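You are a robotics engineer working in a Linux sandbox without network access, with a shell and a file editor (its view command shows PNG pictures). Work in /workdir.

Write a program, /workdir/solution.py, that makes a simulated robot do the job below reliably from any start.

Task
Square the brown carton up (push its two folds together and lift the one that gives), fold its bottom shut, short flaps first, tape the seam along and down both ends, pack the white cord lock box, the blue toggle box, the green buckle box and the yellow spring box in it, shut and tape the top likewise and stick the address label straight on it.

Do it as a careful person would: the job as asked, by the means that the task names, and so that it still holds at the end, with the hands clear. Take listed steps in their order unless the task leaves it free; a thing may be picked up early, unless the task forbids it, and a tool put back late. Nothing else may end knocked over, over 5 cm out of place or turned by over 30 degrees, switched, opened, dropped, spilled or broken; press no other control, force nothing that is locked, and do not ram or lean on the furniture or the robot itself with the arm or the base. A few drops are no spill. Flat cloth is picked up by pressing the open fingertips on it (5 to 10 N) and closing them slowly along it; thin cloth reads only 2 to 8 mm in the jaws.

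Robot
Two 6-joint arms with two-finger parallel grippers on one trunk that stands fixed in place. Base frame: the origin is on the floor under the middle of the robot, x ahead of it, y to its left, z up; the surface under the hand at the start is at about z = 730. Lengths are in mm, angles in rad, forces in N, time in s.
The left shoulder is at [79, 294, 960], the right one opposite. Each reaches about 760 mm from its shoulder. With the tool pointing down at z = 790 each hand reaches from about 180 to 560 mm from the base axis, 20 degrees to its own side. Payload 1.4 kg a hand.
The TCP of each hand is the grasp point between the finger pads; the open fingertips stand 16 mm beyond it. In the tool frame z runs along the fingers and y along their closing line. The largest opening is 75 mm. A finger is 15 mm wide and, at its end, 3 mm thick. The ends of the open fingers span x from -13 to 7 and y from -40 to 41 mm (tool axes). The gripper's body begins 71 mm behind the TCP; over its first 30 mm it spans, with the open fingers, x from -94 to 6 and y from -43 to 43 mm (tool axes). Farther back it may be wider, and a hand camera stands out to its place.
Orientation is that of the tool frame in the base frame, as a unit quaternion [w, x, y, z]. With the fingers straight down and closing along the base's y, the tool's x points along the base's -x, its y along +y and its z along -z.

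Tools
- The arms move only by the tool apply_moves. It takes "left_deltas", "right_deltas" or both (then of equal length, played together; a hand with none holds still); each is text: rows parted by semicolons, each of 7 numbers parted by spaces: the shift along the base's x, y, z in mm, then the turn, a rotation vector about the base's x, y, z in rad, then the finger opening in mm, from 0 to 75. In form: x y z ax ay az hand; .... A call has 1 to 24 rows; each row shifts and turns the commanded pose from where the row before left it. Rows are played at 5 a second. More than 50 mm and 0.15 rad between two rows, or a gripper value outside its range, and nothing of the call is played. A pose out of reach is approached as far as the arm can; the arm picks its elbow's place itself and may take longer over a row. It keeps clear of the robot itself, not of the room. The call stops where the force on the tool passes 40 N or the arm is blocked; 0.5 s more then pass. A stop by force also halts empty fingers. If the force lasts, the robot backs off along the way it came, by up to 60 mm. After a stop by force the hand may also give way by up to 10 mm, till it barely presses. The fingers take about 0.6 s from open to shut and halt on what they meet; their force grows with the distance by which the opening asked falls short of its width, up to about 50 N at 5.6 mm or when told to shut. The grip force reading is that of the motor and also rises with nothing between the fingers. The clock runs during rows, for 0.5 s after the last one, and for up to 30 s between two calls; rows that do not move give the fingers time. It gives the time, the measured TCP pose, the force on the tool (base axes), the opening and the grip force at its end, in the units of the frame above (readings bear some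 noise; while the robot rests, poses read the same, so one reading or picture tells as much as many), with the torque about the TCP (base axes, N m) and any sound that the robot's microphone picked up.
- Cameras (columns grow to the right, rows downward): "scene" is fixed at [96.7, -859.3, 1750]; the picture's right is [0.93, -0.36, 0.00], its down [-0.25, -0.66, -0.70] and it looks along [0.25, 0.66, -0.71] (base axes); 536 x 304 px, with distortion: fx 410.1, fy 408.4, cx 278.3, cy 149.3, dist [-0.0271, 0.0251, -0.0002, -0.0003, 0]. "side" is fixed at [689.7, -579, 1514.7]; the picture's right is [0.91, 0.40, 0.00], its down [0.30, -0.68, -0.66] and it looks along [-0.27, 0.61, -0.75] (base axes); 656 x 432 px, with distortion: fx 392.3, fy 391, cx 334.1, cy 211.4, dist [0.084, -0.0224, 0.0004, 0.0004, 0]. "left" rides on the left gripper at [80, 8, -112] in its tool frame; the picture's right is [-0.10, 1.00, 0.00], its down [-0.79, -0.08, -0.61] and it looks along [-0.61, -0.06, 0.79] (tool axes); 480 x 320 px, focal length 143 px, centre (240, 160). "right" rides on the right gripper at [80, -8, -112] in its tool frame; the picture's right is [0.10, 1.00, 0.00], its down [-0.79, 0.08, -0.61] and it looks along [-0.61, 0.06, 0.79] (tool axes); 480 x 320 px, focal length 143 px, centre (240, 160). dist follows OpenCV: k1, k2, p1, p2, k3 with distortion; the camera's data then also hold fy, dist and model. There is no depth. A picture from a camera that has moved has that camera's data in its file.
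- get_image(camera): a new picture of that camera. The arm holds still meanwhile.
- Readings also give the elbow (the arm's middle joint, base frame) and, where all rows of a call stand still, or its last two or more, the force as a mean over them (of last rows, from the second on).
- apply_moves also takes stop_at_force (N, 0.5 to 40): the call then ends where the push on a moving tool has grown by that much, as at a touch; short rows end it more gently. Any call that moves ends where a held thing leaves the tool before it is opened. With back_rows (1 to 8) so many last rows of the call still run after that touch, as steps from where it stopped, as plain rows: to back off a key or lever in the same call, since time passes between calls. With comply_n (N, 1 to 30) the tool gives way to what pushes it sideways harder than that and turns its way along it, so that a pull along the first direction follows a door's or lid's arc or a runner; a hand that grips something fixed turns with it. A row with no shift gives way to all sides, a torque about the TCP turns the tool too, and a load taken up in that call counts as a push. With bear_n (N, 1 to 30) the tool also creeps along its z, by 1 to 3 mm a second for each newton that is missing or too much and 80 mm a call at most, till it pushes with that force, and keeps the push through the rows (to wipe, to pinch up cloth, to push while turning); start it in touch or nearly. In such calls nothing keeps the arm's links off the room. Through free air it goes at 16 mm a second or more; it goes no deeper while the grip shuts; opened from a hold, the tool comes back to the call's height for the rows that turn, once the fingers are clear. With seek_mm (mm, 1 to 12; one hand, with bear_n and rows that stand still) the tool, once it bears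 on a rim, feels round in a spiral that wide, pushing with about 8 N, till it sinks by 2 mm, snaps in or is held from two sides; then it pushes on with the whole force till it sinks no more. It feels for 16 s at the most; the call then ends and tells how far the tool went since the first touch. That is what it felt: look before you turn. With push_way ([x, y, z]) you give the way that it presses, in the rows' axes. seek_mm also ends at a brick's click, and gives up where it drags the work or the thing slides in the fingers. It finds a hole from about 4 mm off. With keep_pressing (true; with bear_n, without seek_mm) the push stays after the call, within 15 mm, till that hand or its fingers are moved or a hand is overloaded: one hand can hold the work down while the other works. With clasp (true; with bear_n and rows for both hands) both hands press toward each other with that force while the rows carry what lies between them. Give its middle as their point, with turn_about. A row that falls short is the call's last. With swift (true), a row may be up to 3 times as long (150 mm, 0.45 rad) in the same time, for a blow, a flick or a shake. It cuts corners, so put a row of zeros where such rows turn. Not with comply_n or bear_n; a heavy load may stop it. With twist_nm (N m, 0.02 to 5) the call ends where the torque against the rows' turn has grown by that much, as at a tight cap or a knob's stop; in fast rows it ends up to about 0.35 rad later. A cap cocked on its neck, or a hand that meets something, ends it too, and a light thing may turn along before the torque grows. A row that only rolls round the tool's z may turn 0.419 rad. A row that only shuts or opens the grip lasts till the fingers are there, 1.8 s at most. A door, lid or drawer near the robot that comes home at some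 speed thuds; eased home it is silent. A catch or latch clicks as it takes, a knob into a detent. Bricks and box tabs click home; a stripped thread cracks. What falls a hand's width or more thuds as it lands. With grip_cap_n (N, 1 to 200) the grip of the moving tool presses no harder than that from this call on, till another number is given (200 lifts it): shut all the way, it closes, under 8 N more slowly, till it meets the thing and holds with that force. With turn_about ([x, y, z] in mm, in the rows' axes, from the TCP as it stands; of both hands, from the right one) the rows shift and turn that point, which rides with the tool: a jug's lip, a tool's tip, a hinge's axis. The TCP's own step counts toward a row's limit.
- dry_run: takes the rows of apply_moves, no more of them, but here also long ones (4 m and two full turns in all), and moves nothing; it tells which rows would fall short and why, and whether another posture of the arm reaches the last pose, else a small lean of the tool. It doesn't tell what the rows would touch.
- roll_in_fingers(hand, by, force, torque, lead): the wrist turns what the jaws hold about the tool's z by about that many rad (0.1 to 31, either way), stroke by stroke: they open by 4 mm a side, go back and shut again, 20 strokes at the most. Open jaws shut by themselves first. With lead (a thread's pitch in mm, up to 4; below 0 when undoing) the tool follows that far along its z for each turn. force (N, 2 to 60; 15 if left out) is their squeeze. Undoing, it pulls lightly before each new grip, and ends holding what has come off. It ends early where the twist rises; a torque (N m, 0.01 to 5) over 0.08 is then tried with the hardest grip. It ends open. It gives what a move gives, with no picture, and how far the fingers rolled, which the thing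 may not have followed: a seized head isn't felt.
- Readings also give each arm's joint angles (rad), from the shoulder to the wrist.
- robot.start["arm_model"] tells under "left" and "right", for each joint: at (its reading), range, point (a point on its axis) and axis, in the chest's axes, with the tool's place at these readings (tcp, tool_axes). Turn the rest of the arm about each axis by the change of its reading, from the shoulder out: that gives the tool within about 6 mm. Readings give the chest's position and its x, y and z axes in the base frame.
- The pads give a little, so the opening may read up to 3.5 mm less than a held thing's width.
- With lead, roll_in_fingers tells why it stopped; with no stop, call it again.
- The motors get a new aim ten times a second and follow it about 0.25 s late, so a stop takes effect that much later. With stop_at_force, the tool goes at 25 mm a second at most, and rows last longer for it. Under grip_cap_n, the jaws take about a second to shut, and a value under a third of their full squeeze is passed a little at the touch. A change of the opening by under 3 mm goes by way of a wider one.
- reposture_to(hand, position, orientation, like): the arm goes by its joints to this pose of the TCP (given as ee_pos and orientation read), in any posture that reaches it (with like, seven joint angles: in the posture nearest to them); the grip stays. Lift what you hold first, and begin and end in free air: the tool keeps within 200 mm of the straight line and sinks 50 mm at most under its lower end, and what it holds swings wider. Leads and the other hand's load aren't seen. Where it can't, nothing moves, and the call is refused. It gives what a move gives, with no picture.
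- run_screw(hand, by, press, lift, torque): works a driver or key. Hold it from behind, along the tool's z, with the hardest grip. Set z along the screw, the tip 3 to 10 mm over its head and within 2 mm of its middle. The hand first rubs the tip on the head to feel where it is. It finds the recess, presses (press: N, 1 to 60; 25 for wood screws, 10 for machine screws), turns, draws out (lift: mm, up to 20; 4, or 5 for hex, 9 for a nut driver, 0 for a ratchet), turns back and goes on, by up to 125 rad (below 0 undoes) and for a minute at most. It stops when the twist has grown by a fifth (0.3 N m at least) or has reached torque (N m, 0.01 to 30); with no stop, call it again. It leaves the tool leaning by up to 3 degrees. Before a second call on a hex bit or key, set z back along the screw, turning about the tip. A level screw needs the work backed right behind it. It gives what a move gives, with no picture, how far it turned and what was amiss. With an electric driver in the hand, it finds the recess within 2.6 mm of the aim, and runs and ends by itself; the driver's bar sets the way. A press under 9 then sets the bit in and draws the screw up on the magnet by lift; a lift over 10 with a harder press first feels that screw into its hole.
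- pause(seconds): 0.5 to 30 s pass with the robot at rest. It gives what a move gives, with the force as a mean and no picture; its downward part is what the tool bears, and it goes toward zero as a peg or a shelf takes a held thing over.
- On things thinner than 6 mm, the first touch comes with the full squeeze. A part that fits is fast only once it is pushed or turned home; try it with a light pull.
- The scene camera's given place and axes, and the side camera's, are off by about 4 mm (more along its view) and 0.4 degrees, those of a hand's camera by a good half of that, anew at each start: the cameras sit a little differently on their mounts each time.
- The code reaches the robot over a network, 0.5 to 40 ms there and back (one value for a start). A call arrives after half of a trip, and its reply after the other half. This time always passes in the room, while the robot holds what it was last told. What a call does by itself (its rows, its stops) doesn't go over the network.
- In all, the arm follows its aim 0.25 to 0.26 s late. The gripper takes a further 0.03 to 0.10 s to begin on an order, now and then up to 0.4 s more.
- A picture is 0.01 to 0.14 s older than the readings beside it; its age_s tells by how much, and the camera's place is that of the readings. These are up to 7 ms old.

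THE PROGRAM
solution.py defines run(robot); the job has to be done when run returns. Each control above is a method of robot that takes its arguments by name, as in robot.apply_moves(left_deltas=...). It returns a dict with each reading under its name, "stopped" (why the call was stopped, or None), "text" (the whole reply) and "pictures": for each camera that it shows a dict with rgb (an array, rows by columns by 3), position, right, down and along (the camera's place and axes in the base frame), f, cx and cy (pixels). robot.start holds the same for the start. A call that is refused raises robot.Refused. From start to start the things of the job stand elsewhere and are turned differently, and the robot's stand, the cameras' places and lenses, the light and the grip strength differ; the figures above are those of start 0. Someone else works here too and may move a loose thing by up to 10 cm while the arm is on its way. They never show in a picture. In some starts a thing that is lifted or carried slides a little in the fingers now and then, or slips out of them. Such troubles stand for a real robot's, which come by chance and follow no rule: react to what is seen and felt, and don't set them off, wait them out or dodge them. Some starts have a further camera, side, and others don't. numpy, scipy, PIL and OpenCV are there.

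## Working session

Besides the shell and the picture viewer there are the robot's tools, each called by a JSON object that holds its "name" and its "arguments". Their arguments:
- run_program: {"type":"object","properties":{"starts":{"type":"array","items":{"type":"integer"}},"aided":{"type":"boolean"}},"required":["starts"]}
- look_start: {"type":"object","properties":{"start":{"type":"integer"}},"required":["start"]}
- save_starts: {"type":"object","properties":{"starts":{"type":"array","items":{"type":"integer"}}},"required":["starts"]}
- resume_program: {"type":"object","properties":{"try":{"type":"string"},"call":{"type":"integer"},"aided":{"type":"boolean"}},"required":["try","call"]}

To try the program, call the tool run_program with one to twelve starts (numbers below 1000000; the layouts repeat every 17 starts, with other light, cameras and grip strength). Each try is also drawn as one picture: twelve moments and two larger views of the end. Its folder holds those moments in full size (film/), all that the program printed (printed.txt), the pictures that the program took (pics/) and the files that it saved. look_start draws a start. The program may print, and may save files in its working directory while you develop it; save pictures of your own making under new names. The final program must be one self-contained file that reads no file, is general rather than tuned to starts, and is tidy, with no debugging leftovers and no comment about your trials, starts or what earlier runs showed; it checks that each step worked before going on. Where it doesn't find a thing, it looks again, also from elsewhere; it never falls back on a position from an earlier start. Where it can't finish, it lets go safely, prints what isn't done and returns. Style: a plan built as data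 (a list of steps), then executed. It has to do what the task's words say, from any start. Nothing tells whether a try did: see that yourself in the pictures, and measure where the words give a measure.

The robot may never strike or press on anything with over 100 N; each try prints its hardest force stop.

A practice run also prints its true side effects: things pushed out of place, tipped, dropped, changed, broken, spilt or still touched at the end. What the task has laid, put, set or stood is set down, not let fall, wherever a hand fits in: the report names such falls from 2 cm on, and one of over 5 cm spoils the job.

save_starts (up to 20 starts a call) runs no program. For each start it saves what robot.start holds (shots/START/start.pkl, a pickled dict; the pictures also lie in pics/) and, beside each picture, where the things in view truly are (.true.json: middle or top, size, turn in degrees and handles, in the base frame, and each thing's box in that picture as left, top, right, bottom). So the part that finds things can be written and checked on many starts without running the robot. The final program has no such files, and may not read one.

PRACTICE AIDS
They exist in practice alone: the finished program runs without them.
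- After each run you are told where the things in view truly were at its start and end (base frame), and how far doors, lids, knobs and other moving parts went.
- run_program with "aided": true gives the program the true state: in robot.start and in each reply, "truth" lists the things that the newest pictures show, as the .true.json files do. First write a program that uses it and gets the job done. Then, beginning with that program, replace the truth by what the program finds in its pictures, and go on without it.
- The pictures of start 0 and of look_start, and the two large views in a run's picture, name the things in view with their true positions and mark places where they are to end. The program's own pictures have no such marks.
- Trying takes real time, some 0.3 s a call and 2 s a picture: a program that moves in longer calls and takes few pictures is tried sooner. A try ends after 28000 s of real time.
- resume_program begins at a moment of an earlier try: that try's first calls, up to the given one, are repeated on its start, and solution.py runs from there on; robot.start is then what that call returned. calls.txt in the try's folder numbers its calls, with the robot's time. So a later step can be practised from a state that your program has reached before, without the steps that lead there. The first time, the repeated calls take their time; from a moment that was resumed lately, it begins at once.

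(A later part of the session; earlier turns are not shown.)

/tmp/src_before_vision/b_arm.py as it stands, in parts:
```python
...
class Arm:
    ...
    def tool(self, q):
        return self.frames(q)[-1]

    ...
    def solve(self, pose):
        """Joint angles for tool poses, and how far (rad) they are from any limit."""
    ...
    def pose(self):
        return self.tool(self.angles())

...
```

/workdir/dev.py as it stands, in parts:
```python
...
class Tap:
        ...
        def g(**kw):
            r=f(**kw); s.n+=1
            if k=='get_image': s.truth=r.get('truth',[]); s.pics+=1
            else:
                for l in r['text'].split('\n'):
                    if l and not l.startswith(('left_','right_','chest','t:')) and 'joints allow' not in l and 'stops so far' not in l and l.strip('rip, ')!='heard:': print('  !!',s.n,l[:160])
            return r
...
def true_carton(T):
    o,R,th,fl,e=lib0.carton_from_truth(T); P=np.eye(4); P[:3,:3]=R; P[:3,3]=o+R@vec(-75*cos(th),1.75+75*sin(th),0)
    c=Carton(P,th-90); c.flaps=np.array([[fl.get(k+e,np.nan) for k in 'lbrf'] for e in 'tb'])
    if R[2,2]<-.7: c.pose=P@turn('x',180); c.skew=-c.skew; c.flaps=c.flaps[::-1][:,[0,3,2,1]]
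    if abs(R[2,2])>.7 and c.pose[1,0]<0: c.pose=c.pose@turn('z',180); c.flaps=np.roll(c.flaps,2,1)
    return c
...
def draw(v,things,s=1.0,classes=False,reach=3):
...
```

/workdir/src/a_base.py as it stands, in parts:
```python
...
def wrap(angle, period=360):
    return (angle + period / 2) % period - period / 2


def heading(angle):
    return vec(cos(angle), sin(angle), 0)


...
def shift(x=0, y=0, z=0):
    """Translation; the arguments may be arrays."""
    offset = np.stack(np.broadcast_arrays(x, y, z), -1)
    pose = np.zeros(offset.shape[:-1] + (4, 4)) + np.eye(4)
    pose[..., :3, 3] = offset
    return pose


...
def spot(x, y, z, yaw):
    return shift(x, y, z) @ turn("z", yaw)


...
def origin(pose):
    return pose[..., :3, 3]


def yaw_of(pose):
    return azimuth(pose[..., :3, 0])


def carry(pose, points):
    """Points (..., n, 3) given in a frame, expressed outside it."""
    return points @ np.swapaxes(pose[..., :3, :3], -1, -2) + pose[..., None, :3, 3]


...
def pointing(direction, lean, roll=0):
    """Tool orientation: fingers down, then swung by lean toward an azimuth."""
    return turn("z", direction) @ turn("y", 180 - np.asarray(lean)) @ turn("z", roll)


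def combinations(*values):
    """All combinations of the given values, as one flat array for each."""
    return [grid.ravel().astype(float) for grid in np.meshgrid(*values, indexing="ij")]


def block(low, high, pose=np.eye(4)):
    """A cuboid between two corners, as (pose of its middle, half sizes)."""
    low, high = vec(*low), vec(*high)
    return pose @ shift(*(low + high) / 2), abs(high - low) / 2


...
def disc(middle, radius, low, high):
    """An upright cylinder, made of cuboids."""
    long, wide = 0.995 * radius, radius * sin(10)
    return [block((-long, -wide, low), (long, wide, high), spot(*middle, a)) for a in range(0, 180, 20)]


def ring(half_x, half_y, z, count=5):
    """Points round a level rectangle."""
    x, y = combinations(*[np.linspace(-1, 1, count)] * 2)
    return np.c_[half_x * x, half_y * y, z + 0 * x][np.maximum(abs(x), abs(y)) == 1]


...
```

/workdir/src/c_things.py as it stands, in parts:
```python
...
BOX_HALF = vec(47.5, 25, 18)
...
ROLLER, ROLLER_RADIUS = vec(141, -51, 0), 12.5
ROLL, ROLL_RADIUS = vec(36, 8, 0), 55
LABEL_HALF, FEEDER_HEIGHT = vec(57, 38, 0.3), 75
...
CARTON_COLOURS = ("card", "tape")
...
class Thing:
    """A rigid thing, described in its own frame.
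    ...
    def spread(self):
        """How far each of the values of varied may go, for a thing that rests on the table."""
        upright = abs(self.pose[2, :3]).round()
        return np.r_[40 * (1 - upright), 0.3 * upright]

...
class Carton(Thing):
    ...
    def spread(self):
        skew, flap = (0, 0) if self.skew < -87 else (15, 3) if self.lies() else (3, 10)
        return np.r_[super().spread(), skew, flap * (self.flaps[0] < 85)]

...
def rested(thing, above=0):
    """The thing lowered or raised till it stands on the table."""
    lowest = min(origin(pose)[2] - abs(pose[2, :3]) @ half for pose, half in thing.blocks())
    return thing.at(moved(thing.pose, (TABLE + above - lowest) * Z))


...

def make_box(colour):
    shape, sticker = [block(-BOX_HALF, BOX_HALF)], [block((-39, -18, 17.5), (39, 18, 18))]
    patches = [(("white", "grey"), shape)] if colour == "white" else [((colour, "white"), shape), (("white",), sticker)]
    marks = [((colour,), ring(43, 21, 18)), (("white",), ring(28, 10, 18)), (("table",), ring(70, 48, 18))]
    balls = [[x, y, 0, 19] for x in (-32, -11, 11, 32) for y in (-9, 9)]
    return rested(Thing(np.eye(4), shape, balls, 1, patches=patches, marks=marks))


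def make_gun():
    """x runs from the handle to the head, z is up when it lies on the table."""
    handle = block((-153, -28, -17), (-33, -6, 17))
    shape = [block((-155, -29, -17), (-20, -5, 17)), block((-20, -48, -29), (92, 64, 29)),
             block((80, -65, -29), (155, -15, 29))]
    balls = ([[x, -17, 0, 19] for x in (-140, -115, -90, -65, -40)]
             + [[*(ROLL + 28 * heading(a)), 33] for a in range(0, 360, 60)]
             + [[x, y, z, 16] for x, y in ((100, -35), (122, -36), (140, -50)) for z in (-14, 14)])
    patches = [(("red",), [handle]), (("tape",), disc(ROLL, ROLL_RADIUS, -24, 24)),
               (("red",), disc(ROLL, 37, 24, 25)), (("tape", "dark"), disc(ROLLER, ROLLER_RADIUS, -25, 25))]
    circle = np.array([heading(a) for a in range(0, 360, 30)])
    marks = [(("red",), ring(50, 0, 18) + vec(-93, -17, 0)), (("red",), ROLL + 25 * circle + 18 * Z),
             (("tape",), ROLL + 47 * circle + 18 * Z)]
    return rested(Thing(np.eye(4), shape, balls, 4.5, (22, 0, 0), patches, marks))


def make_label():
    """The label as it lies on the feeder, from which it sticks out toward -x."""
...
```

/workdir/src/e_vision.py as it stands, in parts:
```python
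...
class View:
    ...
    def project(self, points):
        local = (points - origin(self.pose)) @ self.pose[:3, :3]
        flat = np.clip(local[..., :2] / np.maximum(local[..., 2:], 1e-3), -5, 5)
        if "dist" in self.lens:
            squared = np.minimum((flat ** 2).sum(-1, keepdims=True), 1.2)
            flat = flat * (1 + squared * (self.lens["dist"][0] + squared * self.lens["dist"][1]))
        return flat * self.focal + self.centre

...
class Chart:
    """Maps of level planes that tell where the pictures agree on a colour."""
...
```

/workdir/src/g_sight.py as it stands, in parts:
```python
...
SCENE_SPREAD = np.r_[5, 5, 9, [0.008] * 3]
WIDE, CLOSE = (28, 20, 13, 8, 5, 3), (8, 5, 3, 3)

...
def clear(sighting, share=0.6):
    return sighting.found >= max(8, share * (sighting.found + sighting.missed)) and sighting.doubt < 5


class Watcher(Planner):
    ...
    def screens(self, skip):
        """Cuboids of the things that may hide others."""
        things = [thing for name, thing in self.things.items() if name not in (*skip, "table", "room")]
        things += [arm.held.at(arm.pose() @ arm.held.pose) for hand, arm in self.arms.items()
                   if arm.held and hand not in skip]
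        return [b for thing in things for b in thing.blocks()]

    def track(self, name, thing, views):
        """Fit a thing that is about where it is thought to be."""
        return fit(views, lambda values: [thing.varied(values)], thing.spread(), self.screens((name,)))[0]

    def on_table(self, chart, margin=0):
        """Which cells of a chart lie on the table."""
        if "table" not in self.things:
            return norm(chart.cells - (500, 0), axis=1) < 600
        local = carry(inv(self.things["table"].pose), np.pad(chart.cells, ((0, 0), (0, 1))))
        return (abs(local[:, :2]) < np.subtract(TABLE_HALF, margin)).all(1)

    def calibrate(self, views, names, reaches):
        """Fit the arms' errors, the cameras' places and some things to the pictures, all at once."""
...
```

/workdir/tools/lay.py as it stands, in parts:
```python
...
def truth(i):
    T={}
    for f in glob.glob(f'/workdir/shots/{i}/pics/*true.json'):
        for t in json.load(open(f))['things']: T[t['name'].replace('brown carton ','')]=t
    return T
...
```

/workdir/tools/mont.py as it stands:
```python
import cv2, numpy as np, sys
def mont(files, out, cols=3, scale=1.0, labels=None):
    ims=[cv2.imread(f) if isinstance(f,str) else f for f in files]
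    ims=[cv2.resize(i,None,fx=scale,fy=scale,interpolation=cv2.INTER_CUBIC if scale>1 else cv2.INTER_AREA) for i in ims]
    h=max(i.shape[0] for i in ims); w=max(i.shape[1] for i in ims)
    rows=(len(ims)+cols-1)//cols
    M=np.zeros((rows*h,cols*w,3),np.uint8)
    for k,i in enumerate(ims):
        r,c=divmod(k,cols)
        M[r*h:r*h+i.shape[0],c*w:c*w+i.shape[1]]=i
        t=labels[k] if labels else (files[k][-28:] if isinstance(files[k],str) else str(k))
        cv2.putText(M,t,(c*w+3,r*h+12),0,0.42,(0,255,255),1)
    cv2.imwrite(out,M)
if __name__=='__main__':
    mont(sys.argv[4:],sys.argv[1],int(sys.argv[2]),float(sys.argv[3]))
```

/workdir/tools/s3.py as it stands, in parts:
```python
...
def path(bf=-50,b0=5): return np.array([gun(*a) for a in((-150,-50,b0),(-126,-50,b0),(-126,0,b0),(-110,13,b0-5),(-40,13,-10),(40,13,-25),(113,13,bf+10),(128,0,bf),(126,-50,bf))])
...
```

```bash
cd /workdir; cat >> src/g_sight.py <<'E'

    def search(self, name, thing, chart, allowed):
        """The best sighting of a thing in some cells of a chart."""
        turns = range(0, 360 if name in ("gun", "label") else 180, 10)
        sightings = [self.track(name, place, chart.views) for place in chart.search(thing, turns, allowed)]
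        return max(sightings, key=weight_of)

    def take_stock(self, views):
        """Improve the calibration, and search the table for the things that are not yet found."""
        self.calibrate(views, [name for name in self.things if name not in ("room", "feeder")], WIDE[1:])
        chart = Chart(views)
        for name, thing in SMALL_THINGS.items():
            if name not in self.things:
                sighting = self.search(name, thing, chart, self.on_table(chart))
                self.dbg.append(sighting)
                if clear(sighting):
                    self.things[name] = sighting.thing
E
python - <<'E'
s=open('/workdir/src/g_sight.py').read().replace('''WIDE, CLOSE =''','''SMALL_THINGS = {**{name: make_box(name.split()[0]) for name in BOXES}, "gun": make_gun(), "label": make_label()}
WIDE, CLOSE =''')
open('/workdir/src/g_sight.py','w').write(s)
E
cat > tools/sv.py <<'E'
import sys; sys.path[:0]=['/workdir','/workdir/tools']
from dev import *
from lay import start,truth
from mont import mont
GUN={0:(415,-349,-5),1:(526,-357,0),2:(757,26,48),4:(476,-457,0),5:(528,-370,-7),6:(524,-484,2),9:(440,-411,-19),12:(377,-407,0)}
ST=[0,1,2,4,5,6,7,9,10,12,13,15]
def load(i): return pickle.load(open(f'/workdir/runs/076_start{i}/survey.pk','rb'))
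def true(i):
    T=truth(i%17); T.update(truth(i%17+17)); o={n:(*T[n]['centre'][:2],T[n]['yaw']) for n in BOXES}
    o['label']=(*T['address label']['centre'][:2],T['address label']['yaw']+90); c=true_carton(T); o['carton']=(*origin(c.pose)[:2],yaw_of(c.pose))
    if i in GUN: o['gun']=GUN[i]
    return o
def err(t,g): return '%3.0f%3.0f%3.0f'%(*(origin(t.pose)[:2]-g[:2]),wrap(yaw_of(t.pose)-g[2],180))
if __name__=='__main__':
  for i in map(int,sys.argv[1:]) if sys.argv[1:] else ST:
    m,V=load(i); G=true(i); t0=time.time()
    for n in (10,16):
        m.dbg=[]; m.take_stock(V[:n])
        print(i,n,'|'.join(err(m.things[k],G[k]) if k in m.things else '    -    ' for k in G),' '.join('%d/%d'%(s.found,s.missed) for s in m.dbg),'%.0fs'%(time.time()-t0))
E
python tools/sv.py
```

```text
0 10   5  3 -0|  6  5  0|  6  3  0|  8  3 -0|  8 -2 -0|  6 -0 -0|  9 -2  1 141/5 264/64 308/21 260/76 480/158 128/0 3s
0 16   3  3 -0|  4  5  0|  5  3  0|  6  3  0|  5 -1 -0|  3  0 -0|  6 -1  1  5s
1 10   7  4  0|  6  6 -0|  4  4 -1|    -    |  8 -3  0|  5  1  0|  9 -2  0 184/28 191/53 132/15 193/185 273/138 161/6 3s
1 16   3  3  1|  2  4  0|  1  3 -0|    -    |  6 -1 -0|  3  0  0|  7 -2  1 288/291 5s
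2 10  -6 -0  1| -6 -1 -0| -5  0  0| -5  2  0| -0  2 -1| -4 -0  0|  4  2  1 123/11 229/15 293/31 214/35 204/121 195/12 3s
2 16  -5  1  0| -6  1 -0| -4  1  0| -4  2 -0| -2  0 -0| -5  0 -0| -1 -1  0  5s
4 10   3  2  0|  2 -0  1|  5  0  0|  4  0  0|  9 -3  0|  6 -1  0| 10 -4  1 92/15 203/30 290/39 329/27 354/198 175/0 3s
4 16   4  2  0|  2  1  1|  5  1  0|  4  1  0|  8 -3  0|  5 -1  0|  9 -3  1  5s
5 10   7 -2 -0|  8 -1 -0|  9 -3 -1|    -    | 11 -6 -0|  7 -4 -0|  9 -6  1 125/20 247/55 147/22 102/168 392/180 168/0 3s
5 16   7  0 -0|  7  1 -0|  8 -1 -1|    -    |  9 -4 -0|  7 -2 -0|  7 -4  0 172/189 5s
6 10   5 -2 -0|  5 -1  0|  5 -2 -1|    -    |  5 -5  0|  4 -3 -0|  5 -6 -1 115/1 196/40 121/19 72/69 291/122 184/0 3s
6 16   4 -1 -0|  4  0  0|  5 -1 -0|    -    |  4 -3  0|  4 -1 -0|  4 -4 -0 166/180 5s
7 10  -3  1 -0| -5  2  0| -4  1 -1| -4  2  1| -4 -4 -0| -6  1 -0 185/50 283/51 267/89 264/93 111/138 168/1 3s
7 16  -3  1 -0| -4  2  0| -3  0 -1| -3  2  0| -4 -5 -0| -5  1 -0 349/271 6s
9 10  -9  1  1|-11  2  0| -8  2  1|-10  2 -0| -2 -2 -0| -7 -1  0| -4 -4  2 139/3 225/20 292/69 135/39 301/75 199/0 3s
9 16  -7  4  0| -9  5  0| -6  4  0| -8  6  0| -3  0 -0| -6  2  0| -4 -1  1  5s
10 10   7 -1  0|  6  1  1|  8 -0  0|  9  2  1|  9 -6  0|  7 -4  0 140/18 244/38 296/26 205/43 454/154 202/0 2s
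10 16   6 -0  0|  5  1  0|  8  0  1|  7  1  0|  9 -4  0|  8 -3  0  5s
12 10  -6  5  1| -8  5  1| -3  5  1|    -    | -0 -1  0| -4  2  1|  0 -3  2 207/7 146/34 374/18 176/240 306/64 112/6 3s
12 16  -7  4  0|-10  4  0| -5  4  1|    -    | -2  0  0| -6  2  0| -1 -1  1 252/351 5s
13 10  -6  1  0| -5  4  1| -5  5  0| -8  3  1|  1 -3  0| -4 -2  0 152/12 206/63 209/26 163/38 380/147 181/1 3s
13 16  -5  1  0| -4  3  0| -3  3 -0| -6  3  1|  1 -2  0| -4 -1  0  6s
15 10   1  1  0|  1  3 -0|  1  1 -1|  0  2  1|    -    |  2 -0  0 171/8 147/58 234/8 131/19 12/8 0/0 3s
15 16   2  3  0|  3  4 -0|  3  3 -0|  2  3  0|    -    |  3  1  0 0/9 10/23 5s
```

```bash
cd /workdir && cat >> dev.py <<'E'
def zoom(v,things,centre,half,classes=False,size=300,reach=3):
    c=v.project(np.array([centre],float))[0]; r=max(12,half*v.focal[0]/((centre-origin(v.pose))@v.pose[:3,2])); s=size/2/r
    im=draw(v,things,s,classes,reach)
    if v.camera.arm: im=im[::-1,::-1]
    im=cv2.getRectSubPix(np.ascontiguousarray(im),(size,size),tuple(((c+.5)*s).tolist()))
    return im[::-1,::-1].copy() if v.camera.arm else im
E
cat > /tmp/t3.py <<'E'
import sys; sys.path[:0]=['/workdir','/workdir/tools']
from sv import *
ims=[]
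for i,name,ks in ((5,BOXES[3],(3,7,2)),(12,BOXES[3],(3,7,2)),(5,'gun',(4,8,2)),(7,'gun',(4,8,2))):
    m,V=load(i); m.dbg=[]; m.take_stock(V[:10]); t=m.dbg[list(SMALL_THINGS).index(name)].thing
    for k in ks: ims+=[zoom(V[k],[t],origin(t.pose),80 if name!='gun' else 170,c) for c in (0,1)]
mont(ims,'v/m.png',6,.9)
E
python /tmp/t3.py
```

```text
(no output)
```

View /workdir/v/m.png

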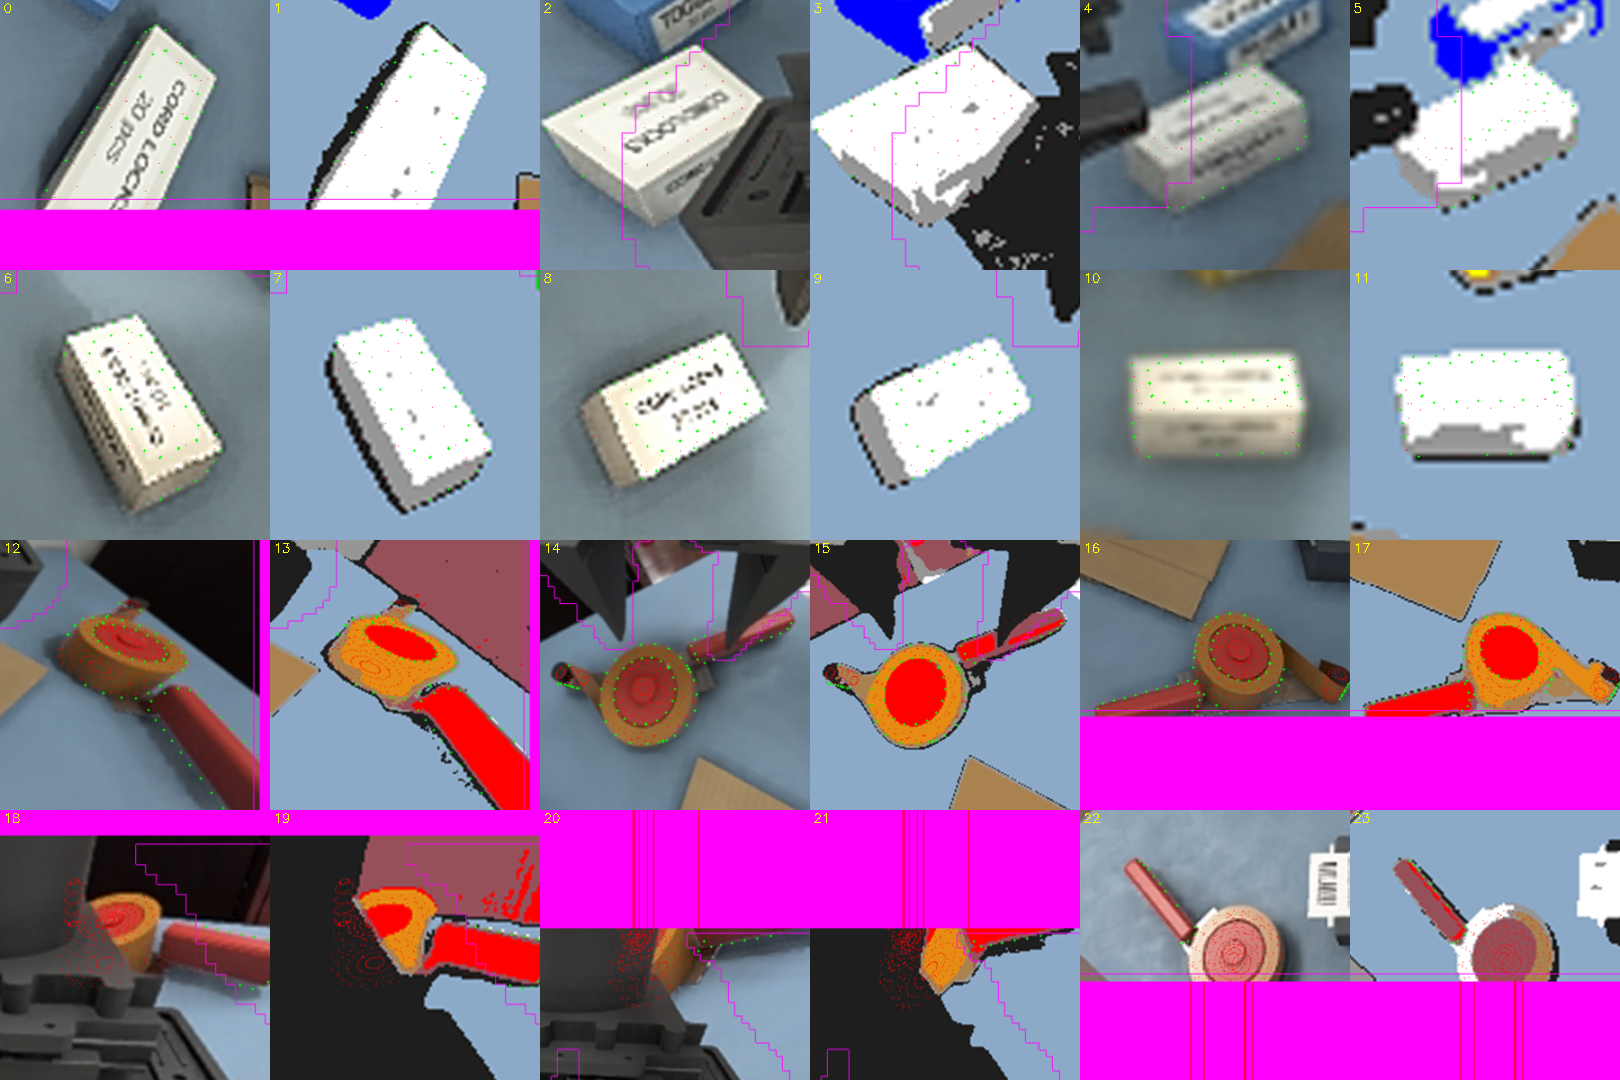

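```bash
cd /workdir && cat > /tmp/t3.py <<'E'
import sys; sys.path[:0]=['/workdir','/workdir/tools']
from sv import *
ims=[]
for i in (5,12,1,6):
    m,V=load(i); m.dbg=[]; m.take_stock(V[:16]); m.calibrate(V,[n for n in m.things if n not in('room','gun')],CLOSE); G=true(i); g=G[BOXES[3]]; t=m.track('x',SMALL_THINGS[BOXES[3]].at(spot(g[0],g[1],748,g[2])),V); print(t[1:]); t=t.thing
    if i in(5,12):
      for k in (3,7,2): ims+=[zoom(V[k],[t],origin(t.pose),80,c) for c in (0,1)]
    off=np.mean([origin(m.things[k].pose)[:2]-G[k][:2] for k in('label',)],0); P=spot(*(G['gun'][:2]+off),759,G['gun'][2])
    def build(v):
        R=ROLL+vec(v[6],v[7],0)
        return [Thing(P,[],patches=[(("red","floor"),[block(vec(-153,-28,-17)+v[:3],vec(-33,-6,17)+v[3:6])]),(("tape",),disc(R,55+v[8],-24+v[9],24+v[10])),(("red","floor"),disc(R,37+v[11],24+v[12],25+v[12]))])]
    class K: pass
    def b2(v): K.v=v; return build(v)
    s=fit(V,b2,np.ones(13)*5,m.screens(('gun',))); print(i,K.v,s[0][1:3])
mont(ims,'v/m.png',6,.7)
E
python /tmp/t3.py
```

```text
(291, 97, np.float64(1.1433211568296804))
5 [-4.7  1.6  1.4  4.3 -1.6 -2.8 -3.2  1.1 -2.3 -0.3  2.7  0.2  0.2] (986, 94)
(323, 143, np.float64(0.7026418358969311))
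12 [-0.6 -2.8  1.2  9.7 -5.4 -2.7 -0.1 -0.3 -1.6 -0.8  1.8  0.2 -0.3] (706, 106)
(269, 116, np.float64(0.7340657703105885))
1 [-0.9  0.1  2.2  8.4 -4.2 -0.5  0.6  0.4 -1.9  0.5  3.  -0.   0.6] (469, 96)
(173, 63, np.float64(1.1044986784459672))
6 [-0.5  0.2  2.4  7.2 -1.9 -2.8 -0.2  0.4 -2.7 -0.3  3.  -0.3 -0. ] (700, 128)
```

View /workdir/v/m.png

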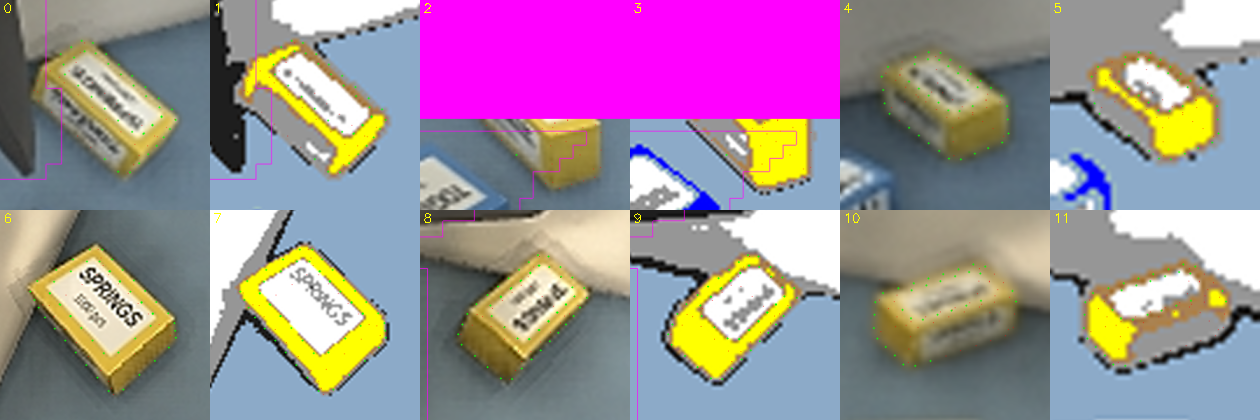

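```bash
cd /workdir && python - <<'E'
s=open('src/c_things.py').read()
a=s.index("def make_box"); b=s.index("    balls = [[x, y, 0, 19]")
s=s[:a]+'''def make_box(colour):
    shape, sticker = [block(-BOX_HALF, BOX_HALF)], [block((-39, -18, 17.5), (39, 18, 18))]
    patches = [((colour, "white", "grey"), shape)]
    marks = [((colour,), ring(43, 21, 18)), ((colour, "white"), ring(28, 10, 18))]
    if colour == "white":
        marks.append((("table",), ring(70, 48, 18)))
    else:
        patches.append((("white",), sticker))
        marks.append(((colour,), np.transpose(combinations((-47, 47), (-16, 0, 16), (0, 18)))))
'''+s[b:]
a=s.index("    patches = [((\"red\",)"); b=s.index("    return rested(Thing(np.eye(4), shape, balls, 4.5")
s=s[:a]+'''    red = ("red", "floor")
    patches = [(red, [handle]), (CARTON_COLOURS, disc(ROLL, ROLL_RADIUS, -24, 26.5)),
               (red, disc(ROLL, 37, 24, 25)), (("tape", "dark"), disc(ROLLER, ROLLER_RADIUS, -25, 25))]
    circle = np.array([heading(a) for a in range(0, 360, 30)])
    marks = [(red, ring(50, 0, 18) + vec(-93, -18, 0)), (red, ROLL + 25 * circle + 18 * Z),
             (CARTON_COLOURS, ROLL + 46 * circle + 18 * Z)]
'''+s[b:]
s=s.replace("handle = block((-153, -28, -17), (-33, -6, 17))","handle = block((-154, -28, -15), (-26, -9, 15))").replace("vec(36, 8, 0), 55","vec(36, 8, 0), 53")
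open('src/c_things.py','w').write(s)
E
python tools/sv.py
```

```text
0 10   5  3 -0|  6  5  0|  6  3  0|  7  4  1|  8 -2 -0|  6 -0 -0|  8 -1  0 141/5 287/41 310/19 294/40 528/138 128/0 3s
0 16   4  3 -0|  5  4  0|  5  3  0|  7  3  1|  6 -1  0|  4  0 -0|  6  0  0  5s
1 10   7  4  0|  6  6 -0|  4  4  0|  5  2 -0|  8 -3  0|  5  1  0|  8 -2  1 184/28 207/38 128/15 67/29 339/82 161/6 3s
1 16   5  3  1|  4  5  0|  3  4  0|  3  3  1|  8 -1  0|  5  0  0|  8 -0  0  5s
2 10  -6 -0  1| -6 -1 -0| -5  0  0| -5  2  0| -0  2 -1| -4 -0  0|  2  2  0 123/11 224/20 307/18 229/20 235/95 195/12 3s
2 16  -5  2  0| -6  1 -0| -4  1  0| -4  2 -0| -2  1 -0| -5  0 -0| -2 -0 -0  5s
4 10   3  2  0|  3 -0  1|  5  1  1|  4  0  0|  9 -3  0|  6 -1  0|  9 -4  2 92/15 204/29 297/31 340/16 465/121 175/0 2s
4 16   4  2  0|  3  1  1|  6  1  0|  5  1  0|  8 -2  0|  6 -0  0|  9 -1  0  4s
5 10   7 -2 -0|  8 -1 -0|  9 -3 -1|  9 -1 -0| 11 -6 -0|  7 -4 -0|  7 -5 -0 125/20 259/43 159/11 127/44 473/115 168/0 2s
5 16   7  0  0|  8  0 -0|  8 -1 -1| 10  1  0|  9 -4 -0|  7 -2 -0|  6 -2 -0  5s
6 10   5 -2 -0|  5 -1  0|  5 -2 -1|  8 -1 -0|  5 -5  0|  4 -3 -0|  4 -5 -0 115/1 196/39 131/9 59/12 370/63 184/0 3s
6 16   4 -0 -0|  4  0  0|  5 -1 -1|  8  1 -1|  5 -3  0|  4 -1 -0|  4 -2 -0  5s
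7 10  -3  1 -0| -5  2  0| -3  0 -0| -4  2 -0| -4 -4 -0| -6  1 -0 185/50 287/46 296/60 312/46 224/31 168/1 3s
7 16  -4  2 -0| -5  4  0| -4  2 -0| -4  3 -0| -4 -3 -0| -6  2 -0  5s
9 10  -9  1  1|-11  2 -0| -8  2  1|-10  2  0| -2 -2 -0| -7 -1  0| -5 -3  1 139/3 225/14 314/47 142/32 365/33 199/0 3s
9 16  -6  4  0| -8  5 -0| -5  4  0| -7  5  0| -2  1 -0| -5  2  0| -3 -0  1  5s
10 10   7 -1  0|  6  1  0|  9 -0  0|  9  2  0|  9 -6  0|  7 -4  0 140/18 255/27 304/17 231/20 501/110 202/0 3s
10 16   7 -0  0|  6  1  0|  8  0  0|  8  1  0| 10 -4  0|  8 -3  0  5s
12 10  -6  5  1| -8  5  1| -3  5  0| -8  6 -0| -0 -1  0| -4  2  1| -0 -1  1 207/7 151/29 368/24 263/66 341/41 112/6 2s
12 16  -7  4  0|-10  4  0| -4  3  1| -8  5 -0| -2  1  0| -5  1  0| -1 -0  1  4s
13 10  -6  1  0| -5  4  1| -5  5  0| -8  3  2|  1 -3  0| -4 -2  0 152/12 221/48 195/40 182/20 478/63 181/1 2s
13 16  -4  1  0| -3  2  0| -3  3 -0| -5  3  1|  1 -1  0| -3 -0  0  4s
15 10   1  1  0|  1  3  0|  1  1 -1|  0  2  1|    -    |  2 -0  0 171/8 144/60 230/12 133/17 13/25 0/0 2s
15 16   3  3  0|  3  4 -0|  3  3 -0|  2  3  0|    -    |  3  1  0 20/69 10/23 5s
```

```bash
cd /workdir && cat > /tmp/t4.py <<'E'
import sys; sys.path[:0]=['/workdir','/workdir/tools']
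from sv import *
x,y,d,l,r=combinations((350,450,550),(-150,0,150),range(-90,91,45),(15,45),range(0,360,60))
for i in (0,4,5,9,12,13):
    m,V=load(i); G=true(i); out=[]
    Q={h:(lambda q,s:q[s>.05])(*a.solve(shift(x,y-SIGN[h]*80,790)@pointing(d,l,r))) for h,a in m.arms.items()}
    def tips(): P=inv(m.things['carton'].pose); return {h:carry(P,origin(a.tool(Q[h]+a.offset)))[:,[2,0,1]] for h,a in m.arms.items()}
    for n in (10,14,18,23,23):
        m.dbg=[]; m.take_stock(V[:n]); m.calibrate(V[:n],[k for k in m.things if k!='room'],CLOSE); out.append(tips())
    for k,g in G.items():
        t=m.things[k]; t.pose=spot(*g[:2],0,yaw_of(t.pose)+wrap(g[2]-yaw_of(t.pose),180))@inv(spot(*origin(t.pose)[:2],0,yaw_of(t.pose)))@t.pose
        sp=t.spread()*.012; t.spread=lambda sp=sp:sp
    m.calibrate(V,[k for k in m.things if k!='room'],WIDE[1:]); ref=tips()
    for h in HANDS: print(i,h[0],'  '.join('%s %.1f'%((o[h]-ref[h]).mean(0),norm((o[h]-ref[h]).std(0))) for o in out[:4]),np.degrees(m.arms[h].offset))
E
python /tmp/t4.py
```

```text
0 l [-0.1  2.4  0.6] 0.8  [0.4 2.1 0.4] 0.6  [0.3 1.8 0.8] 0.3  [0.  1.3 0.7] 0.2 [-0.  -0.2  0.2 -2.3 -0.7 -2.3]
0 r [1.5 0.5 0.5] 0.9  [ 0.3 -0.4  1.2] 0.7  [ 0.1 -0.4  0.7] 0.7  [ 0.  -0.3  0.2] 0.1 [ 0.1  0.9 -0.   4.4  0.7  1.8]
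4 l [0.2 1.8 2. ] 0.8  [-0.3  0.8  0.3] 0.7  [-0.3  1.2  0.9] 0.3  [-0.   0.8  0.4] 0.1 [ 0.1  0.4 -0.   0.6  1.2  0.3]
4 r [-0.1 -1.3  0. ] 1.2  [ 0.6 -0.2 -0.2] 0.7  [ 0.  -0.4  0.6] 0.6  [ 0.2 -0.1  0.3] 0.3 [-0.   0.2  0.1 -2.6  0.4 -3.1]
5 l [-0.1  3.4  3.3] 0.9  [-1.2  3.   3.2] 0.9  [-0.2  1.9  0.9] 0.4  [-0.1  0.9  0.6] 0.2 [-0.1 -0.1 -0.6 -2.5 -0.9 -0.1]
5 r [ 0.4 -0.9  0.8] 1.0  [ 0.3 -0.8 -0.7] 0.9  [0.2 0.2 0.4] 0.7  [-0.3 -0.1  0.4] 0.2 [-0.   0.1 -0.4  1.   0.2  0.6]
9 l [-0.1  1.9  2.8] 0.8  [-1.   2.1  2.6] 0.8  [-0.6  1.5  1.7] 0.3  [-0.4  1.1  0.7] 0.2 [-0.   0.6  0.1  4.8  0.9 -3.5]
9 r [0.3 0.4 1.5] 0.8  [0.9 0.5 0.5] 1.0  [ 0.6 -1.2  0.6] 0.4  [ 0.3 -0.6  0.7] 0.2 [ 0.   0.   0.7 -1.3  1.7  0.8]
12 l [2.  2.8 3.3] 1.4  [-0.4  1.9  1.9] 0.5  [-0.4  1.2  1. ] 0.5  [0.4 0.3 0.3] 0.5 [0.  0.4 0.2 4.3 0.4 2.1]
12 r [1.1 0.8 1. ] 1.3  [ 2.1 -0.1  0.3] 1.5  [ 0.4 -1.   0.6] 0.7  [ 0.2 -0.5  0.5] 0.2 [ 0.  -0.4  0.1  2.3 -0.1  1.8]
13 l [-1.   2.5  2.2] 1.4  [-0.4  2.4  1.7] 0.8  [-0.5  1.5  0.6] 0.5  [-0.1  0.7  0.5] 0.2 [ 0.  -0.1 -0.4  3.  -0.4 -0.1]
13 r [2.4 1.3 0.1] 1.7  [ 0.9  0.5 -0.8] 0.4  [ 0.4 -0.1 -0.9] 0.5  [ 0.2 -0.2  0.1] 0.1 [0.  0.2 0.2 2.  0.3 1. ]
```

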